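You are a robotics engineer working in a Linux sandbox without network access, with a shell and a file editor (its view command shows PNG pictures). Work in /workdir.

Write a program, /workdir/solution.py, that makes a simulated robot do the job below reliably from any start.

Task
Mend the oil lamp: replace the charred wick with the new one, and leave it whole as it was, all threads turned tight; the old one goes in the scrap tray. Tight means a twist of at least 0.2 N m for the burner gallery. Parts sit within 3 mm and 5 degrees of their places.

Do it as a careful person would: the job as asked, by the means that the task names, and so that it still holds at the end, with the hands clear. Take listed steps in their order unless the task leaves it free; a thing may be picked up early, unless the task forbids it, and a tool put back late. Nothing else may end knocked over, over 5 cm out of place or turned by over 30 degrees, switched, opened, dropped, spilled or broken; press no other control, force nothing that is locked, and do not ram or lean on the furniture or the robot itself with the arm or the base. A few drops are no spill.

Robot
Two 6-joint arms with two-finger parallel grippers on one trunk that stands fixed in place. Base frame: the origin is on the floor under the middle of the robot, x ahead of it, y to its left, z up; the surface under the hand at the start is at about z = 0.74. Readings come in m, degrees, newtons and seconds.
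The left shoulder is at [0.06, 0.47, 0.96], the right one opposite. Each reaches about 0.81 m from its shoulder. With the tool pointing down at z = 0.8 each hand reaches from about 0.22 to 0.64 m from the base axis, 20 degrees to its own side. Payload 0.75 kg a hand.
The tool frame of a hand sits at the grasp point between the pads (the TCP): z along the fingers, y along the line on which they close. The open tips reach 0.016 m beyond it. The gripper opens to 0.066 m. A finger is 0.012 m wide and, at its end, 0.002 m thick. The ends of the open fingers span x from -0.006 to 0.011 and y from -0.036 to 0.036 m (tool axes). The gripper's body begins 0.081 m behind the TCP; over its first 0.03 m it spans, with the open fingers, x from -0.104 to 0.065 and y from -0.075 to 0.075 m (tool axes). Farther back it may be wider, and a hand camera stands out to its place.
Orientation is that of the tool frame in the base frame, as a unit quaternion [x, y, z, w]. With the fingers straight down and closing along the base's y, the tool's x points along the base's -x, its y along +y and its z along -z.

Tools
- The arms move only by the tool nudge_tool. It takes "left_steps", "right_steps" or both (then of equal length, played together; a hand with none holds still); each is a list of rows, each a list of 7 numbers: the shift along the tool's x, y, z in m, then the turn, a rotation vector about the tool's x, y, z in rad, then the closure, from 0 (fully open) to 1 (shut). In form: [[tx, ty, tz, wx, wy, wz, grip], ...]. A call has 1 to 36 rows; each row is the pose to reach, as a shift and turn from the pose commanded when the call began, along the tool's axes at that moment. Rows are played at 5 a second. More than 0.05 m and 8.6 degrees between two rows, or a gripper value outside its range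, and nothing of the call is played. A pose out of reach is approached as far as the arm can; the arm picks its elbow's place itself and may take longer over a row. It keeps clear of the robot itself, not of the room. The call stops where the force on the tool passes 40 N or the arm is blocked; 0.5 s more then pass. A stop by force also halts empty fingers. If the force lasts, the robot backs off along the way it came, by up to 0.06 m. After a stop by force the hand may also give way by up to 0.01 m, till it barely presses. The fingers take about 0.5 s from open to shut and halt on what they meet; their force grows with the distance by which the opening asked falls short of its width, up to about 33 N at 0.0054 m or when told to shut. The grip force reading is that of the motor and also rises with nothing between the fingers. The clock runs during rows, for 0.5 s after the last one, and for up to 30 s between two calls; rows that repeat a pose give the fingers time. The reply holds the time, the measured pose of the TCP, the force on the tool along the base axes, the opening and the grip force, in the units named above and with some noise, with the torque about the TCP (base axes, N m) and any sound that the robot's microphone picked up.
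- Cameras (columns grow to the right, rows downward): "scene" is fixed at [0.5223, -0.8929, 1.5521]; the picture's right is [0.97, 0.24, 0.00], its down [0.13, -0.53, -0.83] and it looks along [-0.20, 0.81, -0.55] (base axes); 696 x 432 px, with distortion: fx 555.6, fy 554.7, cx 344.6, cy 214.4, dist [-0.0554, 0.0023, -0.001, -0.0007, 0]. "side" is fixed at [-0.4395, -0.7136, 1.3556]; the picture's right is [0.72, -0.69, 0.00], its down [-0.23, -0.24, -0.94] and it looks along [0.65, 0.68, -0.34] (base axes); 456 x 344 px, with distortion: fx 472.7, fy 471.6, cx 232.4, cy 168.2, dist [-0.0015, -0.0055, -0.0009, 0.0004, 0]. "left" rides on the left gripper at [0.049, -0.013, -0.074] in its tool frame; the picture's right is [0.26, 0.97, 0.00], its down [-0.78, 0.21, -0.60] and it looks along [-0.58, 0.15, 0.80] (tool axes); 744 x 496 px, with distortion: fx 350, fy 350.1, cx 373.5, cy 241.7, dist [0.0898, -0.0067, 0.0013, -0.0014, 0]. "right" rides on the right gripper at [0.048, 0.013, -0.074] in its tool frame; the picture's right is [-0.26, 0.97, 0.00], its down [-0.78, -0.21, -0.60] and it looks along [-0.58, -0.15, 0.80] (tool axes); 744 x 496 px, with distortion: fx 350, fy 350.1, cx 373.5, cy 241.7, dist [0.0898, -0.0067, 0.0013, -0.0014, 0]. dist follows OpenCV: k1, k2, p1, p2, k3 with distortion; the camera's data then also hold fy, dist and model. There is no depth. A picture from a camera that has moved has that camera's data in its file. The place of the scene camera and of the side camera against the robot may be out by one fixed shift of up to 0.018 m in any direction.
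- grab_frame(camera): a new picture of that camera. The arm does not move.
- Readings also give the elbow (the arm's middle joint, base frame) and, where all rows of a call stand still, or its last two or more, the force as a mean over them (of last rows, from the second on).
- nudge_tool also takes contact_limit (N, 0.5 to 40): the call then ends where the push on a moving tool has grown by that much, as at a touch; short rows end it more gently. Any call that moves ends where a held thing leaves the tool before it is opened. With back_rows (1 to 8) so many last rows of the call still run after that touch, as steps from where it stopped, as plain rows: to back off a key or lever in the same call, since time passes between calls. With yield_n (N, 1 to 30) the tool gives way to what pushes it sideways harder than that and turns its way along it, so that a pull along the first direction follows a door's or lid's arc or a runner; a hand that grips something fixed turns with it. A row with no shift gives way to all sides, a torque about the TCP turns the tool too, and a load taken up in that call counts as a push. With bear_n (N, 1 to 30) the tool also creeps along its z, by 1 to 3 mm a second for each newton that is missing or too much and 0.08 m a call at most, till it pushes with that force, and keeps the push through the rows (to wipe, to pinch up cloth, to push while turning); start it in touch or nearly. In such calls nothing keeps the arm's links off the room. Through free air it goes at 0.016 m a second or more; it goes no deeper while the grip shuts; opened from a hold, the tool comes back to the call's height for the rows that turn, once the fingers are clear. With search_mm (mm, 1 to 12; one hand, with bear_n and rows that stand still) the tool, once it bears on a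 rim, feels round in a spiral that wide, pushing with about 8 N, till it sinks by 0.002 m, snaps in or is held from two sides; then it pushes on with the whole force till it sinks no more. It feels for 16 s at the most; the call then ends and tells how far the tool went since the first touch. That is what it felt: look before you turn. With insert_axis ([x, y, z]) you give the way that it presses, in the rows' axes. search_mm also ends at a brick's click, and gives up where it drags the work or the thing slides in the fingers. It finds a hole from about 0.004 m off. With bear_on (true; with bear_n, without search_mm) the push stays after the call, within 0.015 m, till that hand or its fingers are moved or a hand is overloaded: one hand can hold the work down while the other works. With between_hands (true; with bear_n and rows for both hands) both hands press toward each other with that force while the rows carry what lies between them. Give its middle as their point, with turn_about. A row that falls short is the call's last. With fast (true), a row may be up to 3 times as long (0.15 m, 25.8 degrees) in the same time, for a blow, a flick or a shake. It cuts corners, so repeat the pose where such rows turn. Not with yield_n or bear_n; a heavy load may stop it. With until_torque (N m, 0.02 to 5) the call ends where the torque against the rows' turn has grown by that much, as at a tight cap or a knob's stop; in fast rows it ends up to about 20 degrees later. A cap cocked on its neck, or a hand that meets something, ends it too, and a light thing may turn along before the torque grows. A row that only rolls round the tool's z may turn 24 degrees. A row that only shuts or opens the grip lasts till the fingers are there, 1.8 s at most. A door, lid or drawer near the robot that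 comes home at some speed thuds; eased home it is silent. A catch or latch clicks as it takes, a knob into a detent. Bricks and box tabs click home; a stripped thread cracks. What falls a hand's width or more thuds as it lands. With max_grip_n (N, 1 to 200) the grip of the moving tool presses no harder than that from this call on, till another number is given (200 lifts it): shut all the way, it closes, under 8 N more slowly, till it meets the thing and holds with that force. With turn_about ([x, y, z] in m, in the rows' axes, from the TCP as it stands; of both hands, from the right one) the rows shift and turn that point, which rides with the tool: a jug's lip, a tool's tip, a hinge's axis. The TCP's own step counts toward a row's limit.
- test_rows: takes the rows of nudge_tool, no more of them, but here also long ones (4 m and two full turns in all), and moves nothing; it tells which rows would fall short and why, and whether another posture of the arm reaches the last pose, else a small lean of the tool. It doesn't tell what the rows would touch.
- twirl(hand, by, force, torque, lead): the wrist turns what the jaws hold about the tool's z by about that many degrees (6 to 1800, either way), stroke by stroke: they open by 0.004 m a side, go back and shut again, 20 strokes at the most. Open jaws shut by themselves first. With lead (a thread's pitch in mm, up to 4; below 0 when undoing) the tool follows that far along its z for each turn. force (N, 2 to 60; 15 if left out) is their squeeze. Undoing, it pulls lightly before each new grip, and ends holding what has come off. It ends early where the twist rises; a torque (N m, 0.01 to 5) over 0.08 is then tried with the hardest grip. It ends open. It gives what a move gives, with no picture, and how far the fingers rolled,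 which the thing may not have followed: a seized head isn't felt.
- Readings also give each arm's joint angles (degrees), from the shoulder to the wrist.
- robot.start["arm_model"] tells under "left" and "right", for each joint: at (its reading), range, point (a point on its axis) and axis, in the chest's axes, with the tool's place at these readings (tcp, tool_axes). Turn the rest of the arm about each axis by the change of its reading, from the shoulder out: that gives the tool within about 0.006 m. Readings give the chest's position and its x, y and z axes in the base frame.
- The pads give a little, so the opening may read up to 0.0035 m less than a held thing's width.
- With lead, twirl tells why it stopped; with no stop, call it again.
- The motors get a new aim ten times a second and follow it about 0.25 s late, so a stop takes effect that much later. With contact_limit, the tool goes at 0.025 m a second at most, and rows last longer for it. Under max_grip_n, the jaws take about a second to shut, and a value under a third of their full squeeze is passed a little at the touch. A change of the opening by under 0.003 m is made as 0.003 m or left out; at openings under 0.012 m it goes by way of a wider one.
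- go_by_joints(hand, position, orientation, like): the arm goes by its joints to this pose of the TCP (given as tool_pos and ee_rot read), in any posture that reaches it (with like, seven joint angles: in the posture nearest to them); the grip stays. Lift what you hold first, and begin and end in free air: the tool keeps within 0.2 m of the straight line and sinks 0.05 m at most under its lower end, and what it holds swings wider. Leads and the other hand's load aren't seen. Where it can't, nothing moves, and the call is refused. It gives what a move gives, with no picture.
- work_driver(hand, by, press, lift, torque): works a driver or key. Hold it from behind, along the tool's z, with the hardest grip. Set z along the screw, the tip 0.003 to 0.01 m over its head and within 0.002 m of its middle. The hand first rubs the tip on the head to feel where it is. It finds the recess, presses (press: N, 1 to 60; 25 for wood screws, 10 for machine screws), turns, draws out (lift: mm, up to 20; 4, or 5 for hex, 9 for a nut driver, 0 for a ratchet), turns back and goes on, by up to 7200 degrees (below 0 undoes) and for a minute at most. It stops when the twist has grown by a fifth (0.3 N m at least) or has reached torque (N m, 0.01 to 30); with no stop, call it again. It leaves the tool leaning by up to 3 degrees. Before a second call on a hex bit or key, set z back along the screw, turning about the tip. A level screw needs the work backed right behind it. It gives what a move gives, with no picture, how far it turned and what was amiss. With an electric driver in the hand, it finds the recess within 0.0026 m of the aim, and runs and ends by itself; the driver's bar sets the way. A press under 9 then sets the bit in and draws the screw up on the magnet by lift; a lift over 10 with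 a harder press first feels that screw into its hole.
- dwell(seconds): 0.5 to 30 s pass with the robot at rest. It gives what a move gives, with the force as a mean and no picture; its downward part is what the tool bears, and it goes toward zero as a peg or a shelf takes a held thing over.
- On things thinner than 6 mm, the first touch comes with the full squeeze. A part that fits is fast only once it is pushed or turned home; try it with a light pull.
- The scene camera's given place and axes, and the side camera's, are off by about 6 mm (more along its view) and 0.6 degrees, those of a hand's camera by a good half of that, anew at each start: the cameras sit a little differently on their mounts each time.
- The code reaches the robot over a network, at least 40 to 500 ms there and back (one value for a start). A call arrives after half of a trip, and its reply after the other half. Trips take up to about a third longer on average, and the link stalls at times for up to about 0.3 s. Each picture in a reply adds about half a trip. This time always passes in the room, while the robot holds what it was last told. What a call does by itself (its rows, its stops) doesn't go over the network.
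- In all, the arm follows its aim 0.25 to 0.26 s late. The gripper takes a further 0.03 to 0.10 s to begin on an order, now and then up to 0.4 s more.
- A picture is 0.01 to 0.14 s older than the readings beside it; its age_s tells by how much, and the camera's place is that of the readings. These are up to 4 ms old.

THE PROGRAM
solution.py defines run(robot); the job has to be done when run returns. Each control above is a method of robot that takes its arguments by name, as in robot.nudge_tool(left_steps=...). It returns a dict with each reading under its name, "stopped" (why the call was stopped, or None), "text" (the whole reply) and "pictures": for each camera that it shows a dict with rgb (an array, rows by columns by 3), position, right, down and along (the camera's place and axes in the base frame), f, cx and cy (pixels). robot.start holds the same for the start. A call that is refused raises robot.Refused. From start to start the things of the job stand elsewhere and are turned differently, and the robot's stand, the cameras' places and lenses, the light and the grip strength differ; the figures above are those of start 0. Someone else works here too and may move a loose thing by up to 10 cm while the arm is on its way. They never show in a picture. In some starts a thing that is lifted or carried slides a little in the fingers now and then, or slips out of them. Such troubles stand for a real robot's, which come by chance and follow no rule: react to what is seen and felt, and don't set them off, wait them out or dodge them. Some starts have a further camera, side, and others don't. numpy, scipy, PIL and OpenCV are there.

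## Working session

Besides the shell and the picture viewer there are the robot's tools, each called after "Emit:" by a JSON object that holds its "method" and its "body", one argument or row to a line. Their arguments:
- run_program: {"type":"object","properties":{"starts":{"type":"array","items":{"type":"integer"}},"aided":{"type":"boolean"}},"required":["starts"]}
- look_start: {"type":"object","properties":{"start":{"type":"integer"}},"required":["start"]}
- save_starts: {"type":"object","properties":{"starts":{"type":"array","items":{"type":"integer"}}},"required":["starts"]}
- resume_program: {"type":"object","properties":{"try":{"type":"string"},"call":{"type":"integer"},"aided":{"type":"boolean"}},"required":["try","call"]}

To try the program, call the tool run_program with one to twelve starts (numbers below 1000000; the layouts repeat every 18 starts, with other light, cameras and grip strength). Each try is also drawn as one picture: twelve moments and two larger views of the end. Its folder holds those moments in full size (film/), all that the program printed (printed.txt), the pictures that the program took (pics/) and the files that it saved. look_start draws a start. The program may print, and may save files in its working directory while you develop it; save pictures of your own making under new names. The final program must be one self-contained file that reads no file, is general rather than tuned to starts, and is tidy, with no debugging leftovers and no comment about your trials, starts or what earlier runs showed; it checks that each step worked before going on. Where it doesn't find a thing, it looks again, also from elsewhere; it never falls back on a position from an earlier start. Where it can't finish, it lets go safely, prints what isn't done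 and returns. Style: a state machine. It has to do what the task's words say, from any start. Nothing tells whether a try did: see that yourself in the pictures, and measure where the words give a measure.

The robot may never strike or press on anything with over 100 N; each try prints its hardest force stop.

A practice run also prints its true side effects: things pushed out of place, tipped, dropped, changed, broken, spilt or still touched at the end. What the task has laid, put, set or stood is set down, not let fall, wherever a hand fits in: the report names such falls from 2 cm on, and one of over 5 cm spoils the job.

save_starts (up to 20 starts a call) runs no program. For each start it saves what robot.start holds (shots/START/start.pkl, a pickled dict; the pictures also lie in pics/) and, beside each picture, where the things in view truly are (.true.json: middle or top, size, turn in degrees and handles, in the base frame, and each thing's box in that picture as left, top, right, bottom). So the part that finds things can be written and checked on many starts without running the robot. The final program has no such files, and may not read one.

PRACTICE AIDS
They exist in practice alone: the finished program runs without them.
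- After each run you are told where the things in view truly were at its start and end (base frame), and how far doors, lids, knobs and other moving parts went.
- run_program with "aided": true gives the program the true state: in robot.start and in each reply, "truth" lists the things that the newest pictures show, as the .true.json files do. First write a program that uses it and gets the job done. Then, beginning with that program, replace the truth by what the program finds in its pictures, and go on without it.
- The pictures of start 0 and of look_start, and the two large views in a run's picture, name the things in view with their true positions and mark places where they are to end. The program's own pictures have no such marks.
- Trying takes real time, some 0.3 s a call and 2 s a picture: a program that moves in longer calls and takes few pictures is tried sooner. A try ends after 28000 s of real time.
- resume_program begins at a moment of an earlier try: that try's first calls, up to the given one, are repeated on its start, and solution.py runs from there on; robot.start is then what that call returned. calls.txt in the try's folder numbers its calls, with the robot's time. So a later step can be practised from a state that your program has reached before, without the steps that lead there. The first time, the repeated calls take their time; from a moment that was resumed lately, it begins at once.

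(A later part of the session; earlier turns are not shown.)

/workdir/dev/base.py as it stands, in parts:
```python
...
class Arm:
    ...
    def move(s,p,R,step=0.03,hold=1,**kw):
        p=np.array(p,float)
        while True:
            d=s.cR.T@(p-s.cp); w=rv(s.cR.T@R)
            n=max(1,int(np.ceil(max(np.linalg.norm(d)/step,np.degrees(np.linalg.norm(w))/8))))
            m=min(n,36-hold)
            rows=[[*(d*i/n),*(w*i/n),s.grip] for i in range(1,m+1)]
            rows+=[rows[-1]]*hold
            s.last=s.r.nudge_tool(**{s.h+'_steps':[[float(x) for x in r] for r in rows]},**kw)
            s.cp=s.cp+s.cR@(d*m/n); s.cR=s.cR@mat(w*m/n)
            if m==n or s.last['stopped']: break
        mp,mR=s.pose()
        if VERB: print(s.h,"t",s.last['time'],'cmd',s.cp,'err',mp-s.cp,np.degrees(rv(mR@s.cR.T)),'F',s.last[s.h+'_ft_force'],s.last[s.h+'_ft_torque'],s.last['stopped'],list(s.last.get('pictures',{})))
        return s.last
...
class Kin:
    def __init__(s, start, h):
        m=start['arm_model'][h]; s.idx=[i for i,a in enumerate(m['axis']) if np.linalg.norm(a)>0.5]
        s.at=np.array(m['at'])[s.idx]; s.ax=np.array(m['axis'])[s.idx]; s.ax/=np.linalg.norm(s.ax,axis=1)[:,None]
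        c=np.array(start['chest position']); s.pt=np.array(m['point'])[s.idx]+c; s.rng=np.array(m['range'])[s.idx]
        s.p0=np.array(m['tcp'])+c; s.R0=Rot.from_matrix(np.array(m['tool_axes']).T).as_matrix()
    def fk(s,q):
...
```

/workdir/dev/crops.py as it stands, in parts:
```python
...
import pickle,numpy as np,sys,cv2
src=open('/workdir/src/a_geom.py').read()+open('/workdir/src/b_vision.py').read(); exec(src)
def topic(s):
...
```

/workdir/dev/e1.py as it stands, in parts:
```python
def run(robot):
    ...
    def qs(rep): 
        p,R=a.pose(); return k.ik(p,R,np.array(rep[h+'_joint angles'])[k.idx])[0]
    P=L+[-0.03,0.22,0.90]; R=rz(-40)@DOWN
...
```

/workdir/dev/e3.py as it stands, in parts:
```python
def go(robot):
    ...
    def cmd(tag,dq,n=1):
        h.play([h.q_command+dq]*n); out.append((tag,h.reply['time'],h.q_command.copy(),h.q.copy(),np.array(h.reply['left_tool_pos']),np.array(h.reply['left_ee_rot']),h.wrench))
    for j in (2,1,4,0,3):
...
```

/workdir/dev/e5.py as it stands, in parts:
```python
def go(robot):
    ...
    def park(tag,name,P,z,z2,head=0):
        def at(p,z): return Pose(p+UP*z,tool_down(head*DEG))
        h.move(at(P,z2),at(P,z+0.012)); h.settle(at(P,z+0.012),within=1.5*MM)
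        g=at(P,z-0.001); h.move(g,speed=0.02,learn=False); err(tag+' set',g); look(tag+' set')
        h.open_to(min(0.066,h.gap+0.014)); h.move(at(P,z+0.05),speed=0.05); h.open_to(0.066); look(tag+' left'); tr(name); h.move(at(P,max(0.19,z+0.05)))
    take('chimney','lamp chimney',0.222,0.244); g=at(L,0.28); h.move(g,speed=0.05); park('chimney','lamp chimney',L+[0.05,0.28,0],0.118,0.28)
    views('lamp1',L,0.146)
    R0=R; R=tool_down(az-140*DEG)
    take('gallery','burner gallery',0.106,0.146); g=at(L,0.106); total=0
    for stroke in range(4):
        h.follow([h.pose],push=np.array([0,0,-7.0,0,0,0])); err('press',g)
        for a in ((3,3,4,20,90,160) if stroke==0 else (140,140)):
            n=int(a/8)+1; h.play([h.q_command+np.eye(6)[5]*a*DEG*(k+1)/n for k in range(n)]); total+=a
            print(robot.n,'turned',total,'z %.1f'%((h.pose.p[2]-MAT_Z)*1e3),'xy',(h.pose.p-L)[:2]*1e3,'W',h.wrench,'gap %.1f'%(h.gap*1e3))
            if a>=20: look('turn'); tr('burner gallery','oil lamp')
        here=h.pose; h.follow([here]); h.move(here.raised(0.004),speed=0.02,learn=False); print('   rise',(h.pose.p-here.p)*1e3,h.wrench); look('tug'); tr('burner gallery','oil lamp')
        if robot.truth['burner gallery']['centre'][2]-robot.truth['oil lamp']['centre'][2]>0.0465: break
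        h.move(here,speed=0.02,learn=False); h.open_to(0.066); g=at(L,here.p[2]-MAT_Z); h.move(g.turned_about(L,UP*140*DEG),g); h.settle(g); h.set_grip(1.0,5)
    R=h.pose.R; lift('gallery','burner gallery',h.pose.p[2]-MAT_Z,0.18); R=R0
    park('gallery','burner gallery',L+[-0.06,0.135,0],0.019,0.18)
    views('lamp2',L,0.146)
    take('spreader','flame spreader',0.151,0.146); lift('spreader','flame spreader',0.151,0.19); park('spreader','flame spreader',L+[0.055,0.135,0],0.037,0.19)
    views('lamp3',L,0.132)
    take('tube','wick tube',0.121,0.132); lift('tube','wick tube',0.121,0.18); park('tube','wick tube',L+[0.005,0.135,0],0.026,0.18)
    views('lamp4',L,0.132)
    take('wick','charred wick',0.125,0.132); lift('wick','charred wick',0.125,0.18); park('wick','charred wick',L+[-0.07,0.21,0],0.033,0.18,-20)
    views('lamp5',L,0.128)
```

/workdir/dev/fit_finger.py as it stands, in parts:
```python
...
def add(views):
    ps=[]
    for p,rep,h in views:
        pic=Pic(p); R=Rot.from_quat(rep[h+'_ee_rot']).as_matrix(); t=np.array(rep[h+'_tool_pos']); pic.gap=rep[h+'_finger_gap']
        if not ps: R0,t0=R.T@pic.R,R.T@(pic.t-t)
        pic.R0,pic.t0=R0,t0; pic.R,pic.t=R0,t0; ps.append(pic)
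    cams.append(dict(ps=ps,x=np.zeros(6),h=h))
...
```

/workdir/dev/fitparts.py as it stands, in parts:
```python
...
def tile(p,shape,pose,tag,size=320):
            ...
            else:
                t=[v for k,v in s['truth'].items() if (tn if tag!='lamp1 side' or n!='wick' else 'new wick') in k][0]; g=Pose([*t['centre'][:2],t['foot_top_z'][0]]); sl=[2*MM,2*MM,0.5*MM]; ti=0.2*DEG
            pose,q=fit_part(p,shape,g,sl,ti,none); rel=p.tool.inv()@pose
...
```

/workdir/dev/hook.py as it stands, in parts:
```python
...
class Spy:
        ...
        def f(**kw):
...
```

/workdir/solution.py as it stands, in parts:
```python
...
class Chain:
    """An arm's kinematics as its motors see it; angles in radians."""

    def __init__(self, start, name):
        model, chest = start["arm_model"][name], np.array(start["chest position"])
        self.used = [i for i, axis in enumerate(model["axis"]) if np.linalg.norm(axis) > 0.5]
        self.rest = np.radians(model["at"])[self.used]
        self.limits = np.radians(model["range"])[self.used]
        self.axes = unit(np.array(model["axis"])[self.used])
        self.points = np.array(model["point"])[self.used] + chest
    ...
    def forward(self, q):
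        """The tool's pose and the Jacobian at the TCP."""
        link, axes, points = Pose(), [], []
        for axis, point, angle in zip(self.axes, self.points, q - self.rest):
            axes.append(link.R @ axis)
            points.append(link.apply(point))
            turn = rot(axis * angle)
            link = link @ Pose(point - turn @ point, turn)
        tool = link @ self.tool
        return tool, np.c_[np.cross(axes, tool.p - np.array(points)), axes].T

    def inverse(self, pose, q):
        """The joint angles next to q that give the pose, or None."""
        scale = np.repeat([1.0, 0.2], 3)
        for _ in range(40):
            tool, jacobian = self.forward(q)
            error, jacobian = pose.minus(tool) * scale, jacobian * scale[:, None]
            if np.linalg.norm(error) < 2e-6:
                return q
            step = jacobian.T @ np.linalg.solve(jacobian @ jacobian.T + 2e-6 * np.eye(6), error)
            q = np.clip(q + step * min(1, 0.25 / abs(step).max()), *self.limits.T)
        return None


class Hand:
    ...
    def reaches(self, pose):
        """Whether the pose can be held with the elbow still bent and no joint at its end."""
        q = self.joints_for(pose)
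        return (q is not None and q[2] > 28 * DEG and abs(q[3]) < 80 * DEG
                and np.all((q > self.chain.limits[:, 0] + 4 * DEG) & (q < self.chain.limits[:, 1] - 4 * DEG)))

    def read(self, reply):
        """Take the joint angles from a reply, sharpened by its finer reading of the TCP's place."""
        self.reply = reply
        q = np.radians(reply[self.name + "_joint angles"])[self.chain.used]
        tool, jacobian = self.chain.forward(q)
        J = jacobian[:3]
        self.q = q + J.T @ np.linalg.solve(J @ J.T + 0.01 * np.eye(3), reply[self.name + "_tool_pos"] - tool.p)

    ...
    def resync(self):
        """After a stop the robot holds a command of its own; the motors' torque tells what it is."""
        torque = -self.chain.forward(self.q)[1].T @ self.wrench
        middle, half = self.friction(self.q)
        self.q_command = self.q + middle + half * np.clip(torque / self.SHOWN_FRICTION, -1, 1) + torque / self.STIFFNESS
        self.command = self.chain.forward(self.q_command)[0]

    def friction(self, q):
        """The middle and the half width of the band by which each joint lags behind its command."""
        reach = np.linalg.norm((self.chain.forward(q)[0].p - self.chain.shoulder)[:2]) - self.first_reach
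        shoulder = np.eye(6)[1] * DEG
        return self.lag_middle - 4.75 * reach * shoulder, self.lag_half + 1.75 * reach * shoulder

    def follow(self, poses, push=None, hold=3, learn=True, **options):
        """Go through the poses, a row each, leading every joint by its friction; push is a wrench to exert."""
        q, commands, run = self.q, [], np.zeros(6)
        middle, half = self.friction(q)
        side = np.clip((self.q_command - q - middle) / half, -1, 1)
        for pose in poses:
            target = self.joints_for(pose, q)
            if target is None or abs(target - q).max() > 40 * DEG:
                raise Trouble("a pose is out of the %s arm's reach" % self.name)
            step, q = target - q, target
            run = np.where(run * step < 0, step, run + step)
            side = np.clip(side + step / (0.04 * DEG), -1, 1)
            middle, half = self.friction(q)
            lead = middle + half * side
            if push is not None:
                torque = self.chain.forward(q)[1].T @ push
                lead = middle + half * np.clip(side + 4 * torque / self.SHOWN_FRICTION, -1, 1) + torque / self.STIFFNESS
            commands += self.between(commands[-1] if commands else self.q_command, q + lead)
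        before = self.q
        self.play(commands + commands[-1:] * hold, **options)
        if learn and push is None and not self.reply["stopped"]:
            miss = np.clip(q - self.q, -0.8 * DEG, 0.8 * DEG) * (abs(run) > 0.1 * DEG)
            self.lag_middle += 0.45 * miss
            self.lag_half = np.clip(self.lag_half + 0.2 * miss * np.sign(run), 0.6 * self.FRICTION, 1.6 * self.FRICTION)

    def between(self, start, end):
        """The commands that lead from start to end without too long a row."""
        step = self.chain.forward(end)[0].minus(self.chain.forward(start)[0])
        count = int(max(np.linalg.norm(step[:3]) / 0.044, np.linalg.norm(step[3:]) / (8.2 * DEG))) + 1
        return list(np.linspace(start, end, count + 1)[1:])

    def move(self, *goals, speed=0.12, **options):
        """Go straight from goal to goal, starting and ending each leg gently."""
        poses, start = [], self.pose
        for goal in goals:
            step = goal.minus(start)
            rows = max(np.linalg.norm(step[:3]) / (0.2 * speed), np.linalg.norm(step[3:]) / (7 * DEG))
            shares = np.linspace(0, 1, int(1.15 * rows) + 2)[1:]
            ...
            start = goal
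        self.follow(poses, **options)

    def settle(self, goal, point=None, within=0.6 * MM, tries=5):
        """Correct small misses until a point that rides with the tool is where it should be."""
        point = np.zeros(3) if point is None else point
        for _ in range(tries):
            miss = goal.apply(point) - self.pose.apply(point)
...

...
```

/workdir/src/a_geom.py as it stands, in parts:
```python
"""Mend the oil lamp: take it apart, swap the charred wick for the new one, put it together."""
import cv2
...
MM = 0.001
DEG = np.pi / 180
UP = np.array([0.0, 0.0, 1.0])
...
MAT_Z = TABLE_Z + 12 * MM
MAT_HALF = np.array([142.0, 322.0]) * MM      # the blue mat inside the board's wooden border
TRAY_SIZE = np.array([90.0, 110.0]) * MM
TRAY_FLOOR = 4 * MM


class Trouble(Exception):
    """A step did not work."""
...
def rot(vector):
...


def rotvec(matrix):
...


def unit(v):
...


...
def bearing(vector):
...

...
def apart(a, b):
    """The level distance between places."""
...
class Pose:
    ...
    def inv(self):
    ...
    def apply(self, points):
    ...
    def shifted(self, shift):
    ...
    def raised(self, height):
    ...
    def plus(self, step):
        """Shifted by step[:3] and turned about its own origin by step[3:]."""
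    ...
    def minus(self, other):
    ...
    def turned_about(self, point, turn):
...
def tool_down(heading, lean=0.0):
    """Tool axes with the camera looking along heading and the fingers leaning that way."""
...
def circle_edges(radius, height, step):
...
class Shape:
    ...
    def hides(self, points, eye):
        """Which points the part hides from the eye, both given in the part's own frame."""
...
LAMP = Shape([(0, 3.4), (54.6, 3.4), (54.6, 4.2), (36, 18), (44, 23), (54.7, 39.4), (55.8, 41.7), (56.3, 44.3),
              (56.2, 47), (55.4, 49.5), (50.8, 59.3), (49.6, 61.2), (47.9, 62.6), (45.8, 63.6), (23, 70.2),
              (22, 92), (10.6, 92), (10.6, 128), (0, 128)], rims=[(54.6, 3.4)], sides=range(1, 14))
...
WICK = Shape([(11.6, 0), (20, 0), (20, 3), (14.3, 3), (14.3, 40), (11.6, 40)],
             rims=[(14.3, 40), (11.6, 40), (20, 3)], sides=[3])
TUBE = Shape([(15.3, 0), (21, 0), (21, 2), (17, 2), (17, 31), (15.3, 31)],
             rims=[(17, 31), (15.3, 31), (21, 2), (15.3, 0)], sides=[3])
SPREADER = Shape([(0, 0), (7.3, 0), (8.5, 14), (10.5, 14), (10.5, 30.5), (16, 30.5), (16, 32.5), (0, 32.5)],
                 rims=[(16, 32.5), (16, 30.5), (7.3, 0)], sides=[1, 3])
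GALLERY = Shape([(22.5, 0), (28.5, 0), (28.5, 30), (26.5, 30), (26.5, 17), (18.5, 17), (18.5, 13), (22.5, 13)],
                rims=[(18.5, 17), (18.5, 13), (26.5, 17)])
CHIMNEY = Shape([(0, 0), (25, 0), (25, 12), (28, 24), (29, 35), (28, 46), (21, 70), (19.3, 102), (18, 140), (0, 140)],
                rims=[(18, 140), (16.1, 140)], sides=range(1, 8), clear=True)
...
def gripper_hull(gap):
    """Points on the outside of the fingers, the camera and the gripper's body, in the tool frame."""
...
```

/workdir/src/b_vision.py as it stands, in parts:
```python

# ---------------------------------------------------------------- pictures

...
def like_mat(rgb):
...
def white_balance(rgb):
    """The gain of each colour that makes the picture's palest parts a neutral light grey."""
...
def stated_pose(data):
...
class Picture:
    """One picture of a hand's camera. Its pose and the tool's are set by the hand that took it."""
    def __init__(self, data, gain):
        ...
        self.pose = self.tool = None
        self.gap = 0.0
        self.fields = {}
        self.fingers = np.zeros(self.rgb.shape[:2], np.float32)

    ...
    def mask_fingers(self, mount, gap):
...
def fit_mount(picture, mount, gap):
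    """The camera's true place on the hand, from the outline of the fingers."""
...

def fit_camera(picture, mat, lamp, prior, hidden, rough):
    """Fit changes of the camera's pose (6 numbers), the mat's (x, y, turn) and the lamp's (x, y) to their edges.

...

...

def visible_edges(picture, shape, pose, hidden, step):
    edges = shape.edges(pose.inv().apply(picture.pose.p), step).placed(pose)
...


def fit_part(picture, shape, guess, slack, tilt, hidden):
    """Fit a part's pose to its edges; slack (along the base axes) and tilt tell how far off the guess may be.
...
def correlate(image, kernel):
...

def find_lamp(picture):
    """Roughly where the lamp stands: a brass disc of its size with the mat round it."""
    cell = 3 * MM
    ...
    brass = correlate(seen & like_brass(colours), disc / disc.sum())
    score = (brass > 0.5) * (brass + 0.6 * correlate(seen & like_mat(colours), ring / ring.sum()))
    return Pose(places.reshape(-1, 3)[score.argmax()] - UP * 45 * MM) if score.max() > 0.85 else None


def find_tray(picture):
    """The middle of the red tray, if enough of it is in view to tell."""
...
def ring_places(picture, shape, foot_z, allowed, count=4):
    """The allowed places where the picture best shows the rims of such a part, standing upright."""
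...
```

```bash
cd /workdir && python3 - <<'EOF'
b=open('src/b_vision.py').read()
b=b.replace('''def find_lamp(picture):
    """Roughly where the lamp stands: a brass disc of its size with the mat round it."""''','''def on_mat(mat, places, margin=0.0):
    return np.all(abs(mat.inv().apply(places)[..., :2]) < MAT_HALF - margin, -1)


def find_lamp(picture, mat):
    """Roughly where the lamp stands: a brass disc of its size on the mat."""''')
b=b.replace('''    score = (brass > 0.5) * (brass + 0.6 * correlate(seen & like_mat(colours), ring / ring.sum()))
''','''    score = (brass + 0.6 * correlate(seen & like_mat(colours), ring / ring.sum())) * (brass > 0.5) * on_mat(mat, places)
''')
i=b.index('def fit_camera'); j=b.index('def visible_edges')
b=b[:i]+b[i:j].replace('on_mat','is_mat')+b[j:]
open('src/b_vision.py','w').write(b)
EOF
cat > src/c_arm.py <<'EOF'


# ---------------------------------------------------------------- arms

class Chain:
    """An arm's kinematics as its motors see it; angles in radians."""

    def __init__(self, start, name):
        model, chest = start["arm_model"][name], np.array(start["chest position"])
        self.used = [i for i, axis in enumerate(model["axis"]) if np.linalg.norm(axis) > 0.5]
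        self.rest = np.radians(model["at"])[self.used]
        self.limits = np.radians(model["range"])[self.used]
        self.axes = unit(np.array(model["axis"])[self.used])
        self.points = np.array(model["point"])[self.used] + chest
        self.tool = Pose(model["tcp"] + chest, Rotation.from_matrix(np.array(model["tool_axes"]).T).as_matrix())
        self.shoulder = self.points[1]

    def forward(self, q):
        """The tool's pose and the Jacobian at the TCP."""
        link, axes, points = Pose(), [], []
        for axis, point, angle in zip(self.axes, self.points, q - self.rest):
            axes.append(link.R @ axis)
            points.append(link.apply(point))
            turn = rot(axis * angle)
            link = link @ Pose(point - turn @ point, turn)
        tool = link @ self.tool
        return tool, np.c_[np.cross(axes, tool.p - np.array(points)), axes].T

    def inverse(self, pose, q):
        """The joint angles next to q that give the pose, or None."""
        scale = np.repeat([1.0, 0.2], 3)
        for _ in range(30):
            tool, jacobian = self.forward(q)
            error, jacobian = pose.minus(tool) * scale, jacobian * scale[:, None]
            if np.linalg.norm(error) < 2e-6:
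                return q
            step = jacobian.T @ np.linalg.solve(jacobian @ jacobian.T + 2e-6 * np.eye(6), error)
            q = np.clip(q + step * min(1, 0.3 / abs(step).max()), *self.limits.T)
        return None


class Hand:
    """One arm with its gripper and camera. Its poses are the true ones, not those that the motors read.

    The error of the reading (joint zeros, the place of the arm's base, the camera's mount) is learnt from
    the pictures, and the joints' friction from every free move."""
    ERROR_SPREAD = np.r_[np.array([0.7, 0.7, 0.7, 2.5, 3, 3.5]) * DEG, np.array([3, 3, 15]) * MM,
                         np.array([0.6, 0.6, 0.3]) * DEG, [0.3 * MM] * 3, [0.2 * DEG] * 3]
    ERROR_DRIFT = np.r_[[0.01 * DEG] * 6, [0.05 * MM] * 3, [0.005 * DEG] * 3, np.zeros(6)]
    STIFFNESS = np.array([45.0, 265.0, 227.0, 78.0, 37.0, 16.0])     # N m per rad
    FRICTION = np.array([0.15, 0.9, 0.4, 0.12, 0.2, 0.12]) * DEG     # lag of a joint behind its command
    SHOWN_FRICTION = np.array([0.2, 0.8, 0.8, 0.1, 0.1, 0.04])       # N m
    OPENING = 66 * MM

    def __init__(self, robot, name):
        self.robot, self.name = robot, name
        self.chain = Chain(robot.start, name)
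        self.q = self.chain.rest.copy()
        self.command, self.q_command = self.chain.tool, self.q.copy()
        self.reply = robot.start
        self.closure = 0.0
        self.error, self.local = np.zeros(18), np.zeros(6)
        self.lag_middle, self.lag_half = np.zeros(6), self.FRICTION.copy()
        self.first_reach = apart(self.command.p, self.chain.shoulder)
        data = robot.start["pictures"][name]
        self.gain = white_balance(data["rgb"])
        self.stated_mount = self.chain.tool.inv() @ stated_pose(data)
        self.mount, self.mount_quality = fit_mount(Picture(data, self.gain), self.stated_mount, self.gap)

    # ----- where the hand truly is

    def base(self, error):
        return Pose(error[6:9]).shifted(self.chain.shoulder) @ Pose(R=rot(error[9:12])) @ Pose(-self.chain.shoulder)

    def tool_at(self, q, error):
        return self.base(error) @ self.chain.forward(q + error[:6])[0]

    def camera_at(self, q, error):
        return self.tool_at(q, error) @ self.mount.plus(error[12:18])

    @property
    def pose(self):
        return self.tool_at(self.q, self.error).plus(self.local)

    @property
    def gap(self):
        return self.reply[self.name + "_finger_gap"]

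    @property
    def wrench(self):
        return np.r_[self.reply[self.name + "_ft_force"], self.reply[self.name + "_ft_torque"]]

    @property
    def roll(self):
        """How far the wrist is turned from its middle, anticlockwise seen from above."""
        return self.q[5] * self.roll_sense

    @property
    def roll_sense(self):
        return np.sign(self.chain.forward(self.q)[1][5, 5])

    def azimuth(self, place):
        return bearing(place - self.chain.shoulder)

    def joints_for(self, pose, near=None):
        near = self.q if near is None else near
        q = self.chain.inverse(self.base(self.error).inv() @ pose.plus(-self.local), near + self.error[:6])
        return None if q is None else q - self.error[:6]

    def reaches(self, pose):
        """Whether the pose can be held with the elbow still bent and no joint at its end."""
        q = self.joints_for(pose, self.chain.rest)
        return (q is not None and q[2] > 24 * DEG and abs(q[3]) < 80 * DEG
                and np.all((q > self.chain.limits[:, 0] + 4 * DEG) & (q < self.chain.limits[:, 1] - 4 * DEG)))

    def read(self, reply):
        """Take the joint angles from a reply, sharpened by its finer reading of the TCP's place."""
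        self.reply = reply
        q = np.radians(reply[self.name + "_joint angles"])[self.chain.used]
        tool, jacobian = self.chain.forward(q)
        J = jacobian[:3]
        self.q = q + J.T @ np.linalg.solve(J @ J.T + 0.01 * np.eye(3), reply[self.name + "_tool_pos"] - tool.p)

    def snapshot(self):
        data = self.robot.grab_frame(camera=self.name)["pictures"][self.name]
        q = self.chain.inverse(stated_pose(data) @ self.stated_mount.inv(), self.q)
        self.q = self.q if q is None else q
        picture = Picture(data, self.gain)
        if self.mount_quality < 0.8 and self.closure == 0:
            self.mount, self.mount_quality = max((self.mount, self.mount_quality),
                                                 fit_mount(picture, self.stated_mount, self.gap), key=lambda f: f[1])
        self.place(picture)
        return picture

    def place(self, picture):
        mount = self.mount.plus(self.error[12:18])
        picture.tool = self.pose
        picture.pose = picture.tool @ mount
        picture.mask_fingers(mount, self.gap)

    # ----- motion

    def play(self, commands, **options):
        """Send commanded joint angles, one set a row; tells whether all were played."""
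        while commands:
            batch, commands = commands[:36], commands[36:]
            poses = [self.chain.forward(q)[0] for q in batch]
            steps = [self.command.inv() @ pose for pose in poses]
            rows = [[*map(float, step.p), *map(float, rotvec(step.R)), float(self.closure)] for step in steps]
            self.read(self.robot.nudge_tool(**{self.name + "_steps": rows}, **options))
            self.command, self.q_command = poses[-1], batch[-1]
            if self.reply["stopped"]:
                self.resync()
                return False
        return True

    def resync(self):
        """After a stop the robot holds a command of its own; the motors' torque tells what it is."""
        torque = -self.chain.forward(self.q)[1].T @ self.wrench
        middle, half = self.friction(self.q)
        self.q_command = self.q + middle + half * np.clip(torque / self.SHOWN_FRICTION, -1, 1) + torque / self.STIFFNESS
        self.command = self.chain.forward(self.q_command)[0]

    def friction(self, q):
        """The middle and the half width of the band by which each joint lags behind its command."""
        reach = apart(self.chain.forward(q)[0].p, self.chain.shoulder) - self.first_reach
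        shoulder = np.eye(6)[1] * DEG
        return self.lag_middle - 4.75 * reach * shoulder, self.lag_half + 1.75 * reach * shoulder

    def follow(self, poses, push=0.0, hold=3, learn=True):
        """Go through the poses, a row each, leading every joint by its friction; push is a force to bear down with."""
        targets = [self.q]
        for pose in poses:
            targets.append(self.joints_for(pose, targets[-1]))
            if targets[-1] is None or abs(targets[-1] - targets[-2]).max() > 40 * DEG:
                raise Trouble("a pose is out of the %s arm's reach" % self.name)
        moving = abs(np.array(targets) - self.q).max(0) > 0.02 * DEG
        middle, half = self.friction(self.q)
        side = np.clip((self.q_command - self.q - middle) / half, -1, 1) * moving
        commands, run = [self.q_command], np.zeros(6)
        for before, q in zip(targets, targets[1:]):
            step = (q - before) * moving
            run = np.where(run * step < 0, step, run + step)
            side = np.clip(side + step / (0.04 * DEG), -1, 1)
            middle, half = self.friction(q)
            torque = -push * self.chain.forward(q)[1][2]
            lead = middle + half * np.clip(side + 4 * torque / self.SHOWN_FRICTION, -1, 1) + torque / self.STIFFNESS
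            commands += self.between(commands[-1], q + lead)
        if not self.play(commands[1:] + commands[-1:] * hold):
            raise Trouble("the %s arm was stopped: %s" % (self.name, self.reply["stopped"]))
        if learn and not push:
            miss = np.clip(targets[-1] - self.q, -0.8 * DEG, 0.8 * DEG) * (abs(run) > 0.1 * DEG)
            self.lag_middle += 0.45 * miss
            self.lag_half = np.clip(self.lag_half + 0.2 * miss * np.sign(run), 0.6 * self.FRICTION, 1.6 * self.FRICTION)

    def between(self, start, end):
        """The commands that lead from start to end without too long a row."""
        step = self.chain.forward(end)[0].minus(self.chain.forward(start)[0])
        count = int(max(np.linalg.norm(step[:3]) / 0.044, np.linalg.norm(step[3:]) / (8.2 * DEG))) + 1
        return list(np.linspace(start, end, count + 1)[1:])

    def move(self, *goals, speed=0.12, **options):
        """Go straight from goal to goal, starting and ending each leg gently."""
        poses, start = [], self.pose
        for goal in goals:
            step = goal.minus(start)
            rows = max(np.linalg.norm(step[:3]) / (0.2 * speed), np.linalg.norm(step[3:]) / (7 * DEG))
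            shares = np.linspace(0, 1, int(1.15 * rows) + 2)[1:]
            poses += [start.plus(step * (s - 0.08 * np.sin(2 * np.pi * s))) for s in shares]
            start = goal
        self.follow(poses, **options)

    def settle(self, goal, point=(0, 0, 0), within=0.4 * MM, tries=6):
        """Correct small misses until a point that rides with the tool is where it should be.

        What is right already is left alone, since every joint that moves comes to rest a little at random."""
        axes = rot(UP * self.azimuth(goal.p))
        for _ in range(tries):
            pose = self.pose
            place, turn = pose.apply(np.array(point)), goal.minus(pose)[3:]
            miss = (goal.apply(np.array(point)) - place) @ axes
            wrong = abs(miss) > [within, within, 1.5 * MM]
            askew = np.linalg.norm(turn[:2]) > 0.6 * DEG
            if not wrong.any() and not askew:
                return
            wrong[[0, 2]] = wrong[0] or wrong[2]
            self.follow([pose.turned_about(place, turn * askew).shifted(axes @ (miss * wrong))])

    def lower(self, depth, stride, drift=(0, 0, 0)):
        """Go down in short strides, drifting sideways as given; tells whether something held the hand up."""
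        start, count = self.pose, int(np.ceil(depth / stride))
        for share in np.linspace(0, 1, count + 1)[1:]:
            goal = start.shifted(share * (np.array(drift) - UP * depth))
            self.move(goal, speed=0.025, hold=2, learn=False)
            lag = self.pose.p[2] - goal.p[2]
            if lag > 3 * MM or self.wrench[2] > 7.5:
                return True
        return False

    def relax(self):
        """Stop pressing on whatever the hand touches."""
        self.follow([self.pose], hold=1, learn=False)

    def twist(self, angle, **options):
        """Turn the last joint alone, anticlockwise seen from above; tells whether it went all the way."""
        end = self.q_command + np.eye(6)[5] * angle * self.roll_sense
        return self.play(list(np.linspace(self.q_command, end, int(abs(angle) / (8.2 * DEG)) + 2)[1:]), **options)

    def shut(self):
        self.closure = 1.0
        self.play([self.q_command] * 5)

    def open(self, gap=OPENING):
        self.closure = float(np.clip(1 - gap / self.OPENING, 0, 1))
        self.play([self.q_command] * 3)
EOF
cat > src/d_bench.py <<'EOF'


# ---------------------------------------------------------------- the bench

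class Thing:
    """Something on the bench. It rests on another thing or is held by a hand, and moves with that."""

    def __init__(self, name, shape=None, bulk=()):
        self.name, self.shape = name, shape
        self.bulk = np.array(bulk, float).reshape(-1, 2) * MM      # upright cylinders round it: radius, height
        self.on, self.offset = None, None

    @property
    def pose(self):
        return self.offset if self.on is None else self.on.pose @ self.offset

    def put(self, on, pose):
        self.on, self.offset = on, on.pose.inv() @ pose


class Part(Thing):
    """A part of the lamp. Lengths are given in mm.

    seat: the height of its foot in the lamp; entry: where its foot is when its narrowest fit begins;
    grip: the height over its foot at which the pads take it; width: the opening that they then read."""
    PAD = np.array([2.0, 0, 8.0]) * MM      # the middle of the pads in the tool frame

    def __init__(self, name, shape, seat, entry, grip, width):
        super().__init__(name, shape, [shape.radius / MM, shape.height / MM])
        self.seat, self.entry, self.grip, self.width = seat * MM, entry * MM, grip * MM, width * MM

    def held(self, lean):
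        """Its pose in the tool frame when it is taken with the fingers leaning by that much."""
        axes = tool_down(0, lean)
        return Pose(UP * self.grip - axes @ (self.PAD * [self.shape is not GALLERY, 1, 1]), axes).inv()


class Bench:
    """What is known of the board and the things on it, and one Kalman filter for the places of the mat and
    the lamp (its first five states) and the errors of both arms."""
    GOOD_FIT = 0.45

    def __init__(self, hands):
        self.hands = hands
        self.mat = Thing("mat")
        self.lamp = Thing("lamp", LAMP, [(57, 64), (52, 82), (23, 95), (11, 128)])
        self.tray = Thing("scrap tray", bulk=[(62, 18)])
        self.old_wick = Part("charred wick", WICK, seat=92, entry=128, grip=25, width=27.4)
        self.new_wick = Part("new wick", WICK, seat=92, entry=128, grip=25, width=27.4)
        self.tube = Part("wick tube", TUBE, seat=95, entry=132, grip=18, width=33.4)
        self.spreader = Part("flame spreader", SPREADER, seat=114, entry=128, grip=29, width=30.3)
        self.gallery = Part("burner gallery", GALLERY, seat=87, entry=113, grip=12, width=55.5)
        self.chimney = Part("chimney", CHIMNEY, seat=104, entry=120, grip=110, width=38)
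        self.burner = [self.tube, self.spreader, self.gallery, self.chimney]
        self.parts = [self.old_wick, self.new_wick] + self.burner
        for part in [self.old_wick] + self.burner:
            part.on, part.offset = self.lamp, Pose(UP * part.seat)
        self.cov = np.diag(np.r_[0.03, 0.03, 3 * DEG, 0.03, 0.03, np.tile(Hand.ERROR_SPREAD, len(hands))] ** 2)

    def known(self, without=()):
        return [thing for thing in [self.lamp, self.tray] + self.parts if thing.offset is not None
                and thing not in without]

    def stack(self):
        """The parts that sit in the lamp, from the bottom up."""
        return [part for part in self.parts if part.on is self.lamp]

    def load(self, hand):
        return next((part for part in self.parts if part.on is hand), None)

    # ----- seeing

    def hidden_by(self, things):
        """A test for which points these things hide from an eye."""
        solids = [(thing.shape, thing.pose.inv()) for thing in things if thing.shape]

        def hidden(points, eye):
            return np.any([np.zeros(len(points), bool)]
                          + [shape.hides(into.apply(points), into.apply(eye)) for shape, into in solids], 0)
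        return hidden

    def doubt_lamp(self, spread):
        self.cov[[3, 4], [3, 4]] += spread ** 2

    def calibrate(self, hand, picture, rough=False):
        """Correct the filter by the edges of the mat and the lamp; tells whether they are where they should be."""
        local, hand.local = hand.local, np.zeros(6)
        hand.place(picture)
        camera, own = picture.pose, 5 + 18 * self.hands.index(hand) + np.arange(18)
        H = np.zeros((11, len(self.cov)))
        H[:6, own] = np.stack([hand.camera_at(hand.q, hand.error + d).minus(camera) for d in np.eye(18) * 1e-6], 1) / 1e-6
        H[6:, :5] = np.eye(5)
        prior = H @ self.cov @ H.T + np.diag(np.r_[[0.35 * MM] * 3, [0.06 * DEG] * 3, [1e-6] * 5] ** 2)
        state, cov, counts = fit_camera(picture, self.mat.pose, self.lamp.pose, prior,
                                        self.hidden_by(self.known([self.lamp])), rough)
        agreed = all(agree >= 0.25 * total - 12 for agree, total in counts) and state @ np.linalg.solve(prior, state) < 120
        if agreed:
            gain = self.cov @ H.T @ np.linalg.inv(prior)
            change = gain @ state
            self.cov -= gain @ (prior - cov) @ gain.T
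            self.cov[own, own] += Hand.ERROR_DRIFT ** 2
            self.mat.offset = self.mat.offset.plus(np.r_[change[:2], 0, 0, 0, change[2]])
            self.lamp.offset = self.lamp.offset.shifted(np.r_[change[3:5], 0])
            for each, step in zip(self.hands, change[5:].reshape(-1, 18)):
                each.error = each.error + step
            tool = camera.plus(state[:6]) @ hand.mount.plus(hand.error[12:18]).inv()
            local = tool.minus(hand.tool_at(hand.q, hand.error))
        hand.local = local
        hand.place(picture)
        return agreed

    def look(self, hand, rough=False):
        """Take a picture and find the hand's true pose by it. A lamp that has been moved is found again."""
        picture = hand.snapshot()
        picture.fitted = self.calibrate(hand, picture, rough)
        if not picture.fitted:
            before = self.lamp.offset, self.cov.copy()
            self.lamp.offset = find_lamp(picture, self.mat.pose) or self.lamp.offset
            self.doubt_lamp(20 * MM)
            picture.fitted = self.calibrate(hand, picture, rough=True)
            if not picture.fitted:
                self.lamp.offset, self.cov = before
        return picture

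    def fit(self, part, picture, guess, slack, tilt):
        return fit_part(picture, part.shape, guess, np.array(slack) * MM, tilt * DEG, self.hidden_by(self.known([part])))

    def measure(self, part, picture, slack, tilt=0.2):
        """Correct a part's pose by the picture; tells whether it is seen about where it should be."""
        pose, quality = self.fit(part, picture, part.pose, slack, tilt)
        if quality >= self.GOOD_FIT:
            part.put(part.on, pose)
        return quality >= self.GOOD_FIT

    def spot(self, thing, picture):
        """Look for the tray or a part anywhere on the board; tells whether it is found."""
        if thing is self.tray:
            pose = find_tray(picture)
        else:
            others = [other for other in self.known([thing, self.tray]) if other.on not in self.hands]

            def free(foot):
                return on_mat(self.mat.pose, foot) and all(
                    apart(foot, other.pose.p) > other.bulk[0, 0] + 0.5 * thing.shape.radius for other in others)
            fits = [self.fit(thing, picture, Pose(foot), (2, 2, 0.3), 0.2)
                    for foot in ring_places(picture, thing.shape, MAT_Z, free)]
            pose, quality = max(fits, key=lambda fit: fit[1], default=(None, 0))
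            pose = pose if quality >= self.GOOD_FIT else None
        if pose:
            thing.put(self.mat, pose)
        return pose is not None

    # ----- keeping clear

    def clearance(self, poses, gap, load=None, without=()):
        """The least room that the gripper, and the part that it holds, has at these poses of the tool."""
        hull = gripper_hull(gap)
        if load:
            radius, height = load.bulk[0]
            hull = np.vstack([hull] + [load.offset.apply(circle_edges(radius, z, 10 * MM).at) for z in (0, height / 2)])
        points = np.vstack([pose.apply(hull) for pose in poses])
        height = points[:, 2] - MAT_Z
        behind_board = MAT_HALF[0] + 25 * MM + 0.35 * height - self.mat.pose.inv().apply(points)[:, 0]
        room = [np.maximum(behind_board, height - BACKDROP_HEIGHT), np.maximum(*(points[:, [0, 2]] - STAND_CORNER).T)]
        for thing in self.known(without):
            if thing.on not in self.hands:
                foot = thing.pose.p
                room += [np.maximum(apart(points, foot) - radius, points[:, 2] - foot[2] - top)
                         for radius, top in thing.bulk]
        return np.min(room)

    def stance(self, hand, part, held, foot, lift):
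        """The best pose of the tool that has the part, so held, upright at this place, or None."""
        at_lamp = apart(foot, self.lamp.pose.p) < 10 * MM
        without = [part] + ([self.lamp] + self.stack() if at_lamp else [])
        options = []
        for turn in np.array([0, 15, -15, 30, -30, 45, -45, 60, -60, 80, -80]) * DEG:
            pose = Pose(foot, rot(UP * (hand.azimuth(foot) + turn))) @ held.inv()
            room = self.clearance([pose], min(part.width + 18 * MM, Hand.OPENING), without=without)
            if room > 6 * MM:
                options.append((min(room, 22 * MM) - abs(turn) * 8 * MM, pose))
        best = [pose for _, pose in sorted(options, key=lambda option: -option[0])][:4]
        return next((pose for pose in best if hand.reaches(pose) and hand.reaches(pose.raised(lift))), None)

    def route(self, hand, goal):
        """Waypoints that take the hand up, across and down to the goal, no higher than is safe; or None."""
        start, gap, load = hand.pose, hand.gap, self.load(hand)
        lifts = np.arange(0, 0.27, 0.015)
        ends = [[pose.raised(lift) for lift in lifts if self.clearance([pose.raised(lift)], gap, load) > 12 * MM]
                for pose in (start, goal)]
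        for up, over in sorted(((a, b) for a in ends[0] for b in ends[1]), key=lambda ab: ab[0].p[2] + ab[1].p[2]):
            way = [up.plus(over.minus(up) * share) for share in np.linspace(0, 1, 16)[1:-1]]
            if self.clearance(way[::4], gap, load) > 15 * MM and self.clearance(way, gap, load) > 15 * MM:
                return [up, over, goal] if hand.reaches(up) and hand.reaches(over) else None
        return None
EOF
python3 - <<'EOF'
a=open('/workdir/src/a_geom.py').read()
a=a.replace('''TRAY_FLOOR = 4 * MM
''','''TRAY_FLOOR = 4 * MM
BACKDROP_HEIGHT = 0.26                        # of the leaflet, which leans away behind the board
STAND_CORNER = np.array([0.2, 0.91])          # the upper front edge of the robot's own stand: x, z
''')
open('/workdir/src/a_geom.py','w').write(a)
b=open('/workdir/src/b_vision.py').read()
b=b.replace("        self.gap = 0.0\n        self.fields = {}","        self.gap = 0.0\n        self.fitted = False\n        self.fields = {}")
open('/workdir/src/b_vision.py','w').write(b)
EOF
ls runs/011_start0/pics | head; head -c 1500 runs/011_start0/calls.txt; python3 - <<'EOF'
import pickle
S,log=pickle.load(open('/workdir/runs/011_start0/log.pkl','rb'))
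print(log[0][2]['text'][:1500]); print(log[1][2].keys()); print(log[1][2]['text'][:600])
EOF
```

```text
000_left.json
000_left.png
000_right.json
000_right.png
000_scene.json
000_scene.png
000_side.json
000_side.png
002_left.json
002_left.png
1 3.6 s nudge_tool
2 3.8 s grab_frame
3 4.3 s grab_frame
4 7.1 s nudge_tool
5 7.2 s grab_frame
6 10.4 s nudge_tool
7 10.6 s grab_frame
8 13.5 s nudge_tool
9 13.7 s grab_frame
10 16.2 s nudge_tool
11 16.4 s grab_frame
12 19.1 s nudge_tool
13 19.3 s grab_frame
14 20.9 s nudge_tool
15 23.6 s nudge_tool
16 23.8 s grab_frame
17 25.8 s nudge_tool
18 26.0 s grab_frame
19 28.8 s nudge_tool
20 34.5 s nudge_tool
21 36.0 s nudge_tool
22 37.5 s nudge_tool
23 39.6 s nudge_tool
24 39.8 s grab_frame
25 43.0 s nudge_tool
26 45.5 s nudge_tool
27 47.0 s nudge_tool
28 47.1 s grab_frame
29 49.0 s nudge_tool
30 50.4 s nudge_tool
31 54.9 s nudge_tool
32 55.1 s grab_frame
33 58.3 s nudge_tool
34 58.5 s grab_frame
35 65.9 s nudge_tool
36 66.1 s grab_frame
37 67.7 s nudge_tool
38 70.8 s nudge_tool
39 71.0 s grab_frame
40 73.2 s nudge_tool
41 73.4 s grab_frame
42 75.0 s nudge_tool
43 75.8 s nudge_tool
44 76.7 s nudge_tool
45 77.6 s nudge_tool
46 78.8 s nudge_tool
47 79.0 s grab_frame
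48 82.3 s nudge_tool
49 82.5 s grab_frame
50 87.5 s nudge_tool
51 87.7 s grab_frame
52 89.3 s nudge_tool
53 91.0 s nudge_tool
54 91.2 s grab_frame
55 92.8 s nudge_tool
56 95.1 s nudge_tool
57 103.0 s nudge_tool
58 108.3 s nudge_tool
59 109.8 s nudge_tool
60 111.2 s nudge_tool
61 112.7 s nudge_tool
62 114.2 s nudge_tool
63 115.7 s nudge_tool
64 117.5 s nudge_tool
65 119.0 s nudge_tool
66 123.4 s nudge_tool
67 123.6 s grab_frame
68 128.0 s nudge_tool
69 128.2 s grab_frame
70 129.8 s nudge_tool
71 131.4 s nudge_tool
72 131.6time: 3.6
left_tool_pos: [0.3006, 0.2993, 1.0666]
left_ee_rot: [0.498, 0.867, 0.003, -0.005]
left_ft_force: [2.9, -2.1, 0.9]
left_mean force: [3.77, -2.15, 1.76]
left_ft_torque: [-0.08, -0.06, 0.05]
left_finger_gap: 0.066
left_finger_force: 0.0
left_joint angles: [35.6, -11.8, 0.0, 101.7, -0.3, 90.7, -24.2]
left_elbow: [0.058, 0.4719, 1.2661]
right_tool_pos: [0.2852, -0.0522, 1.0557]
right_ee_rot: [0.0, 1.0, -0.006, -0.002]
right_ft_force: [0.8, 1.1, 1.1]
right_mean force: [0.74, 1.05, 0.82]
right_ft_torque: [-0.07, 0.04, 0.05]
right_finger_gap: 0.066
right_finger_force: 0.0
right_joint angles: [61.7, 25.1, 0.0, 55.4, -0.1, 100.2, 61.7]
right_elbow: [0.1462, -0.3101, 1.2061]
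left joints allow a turn about the tool's z of: [150.0, -200.0]
chest position: [-0.0, 0.0001, 0.96]
chest axes: [[1.0, 0.0, 0.0], [0.0, 1.0, 0.0], [0.0, 0.0, 1.0]]
dict_keys(['stopped', 'text', 'taken', 'truth'])
taken
```

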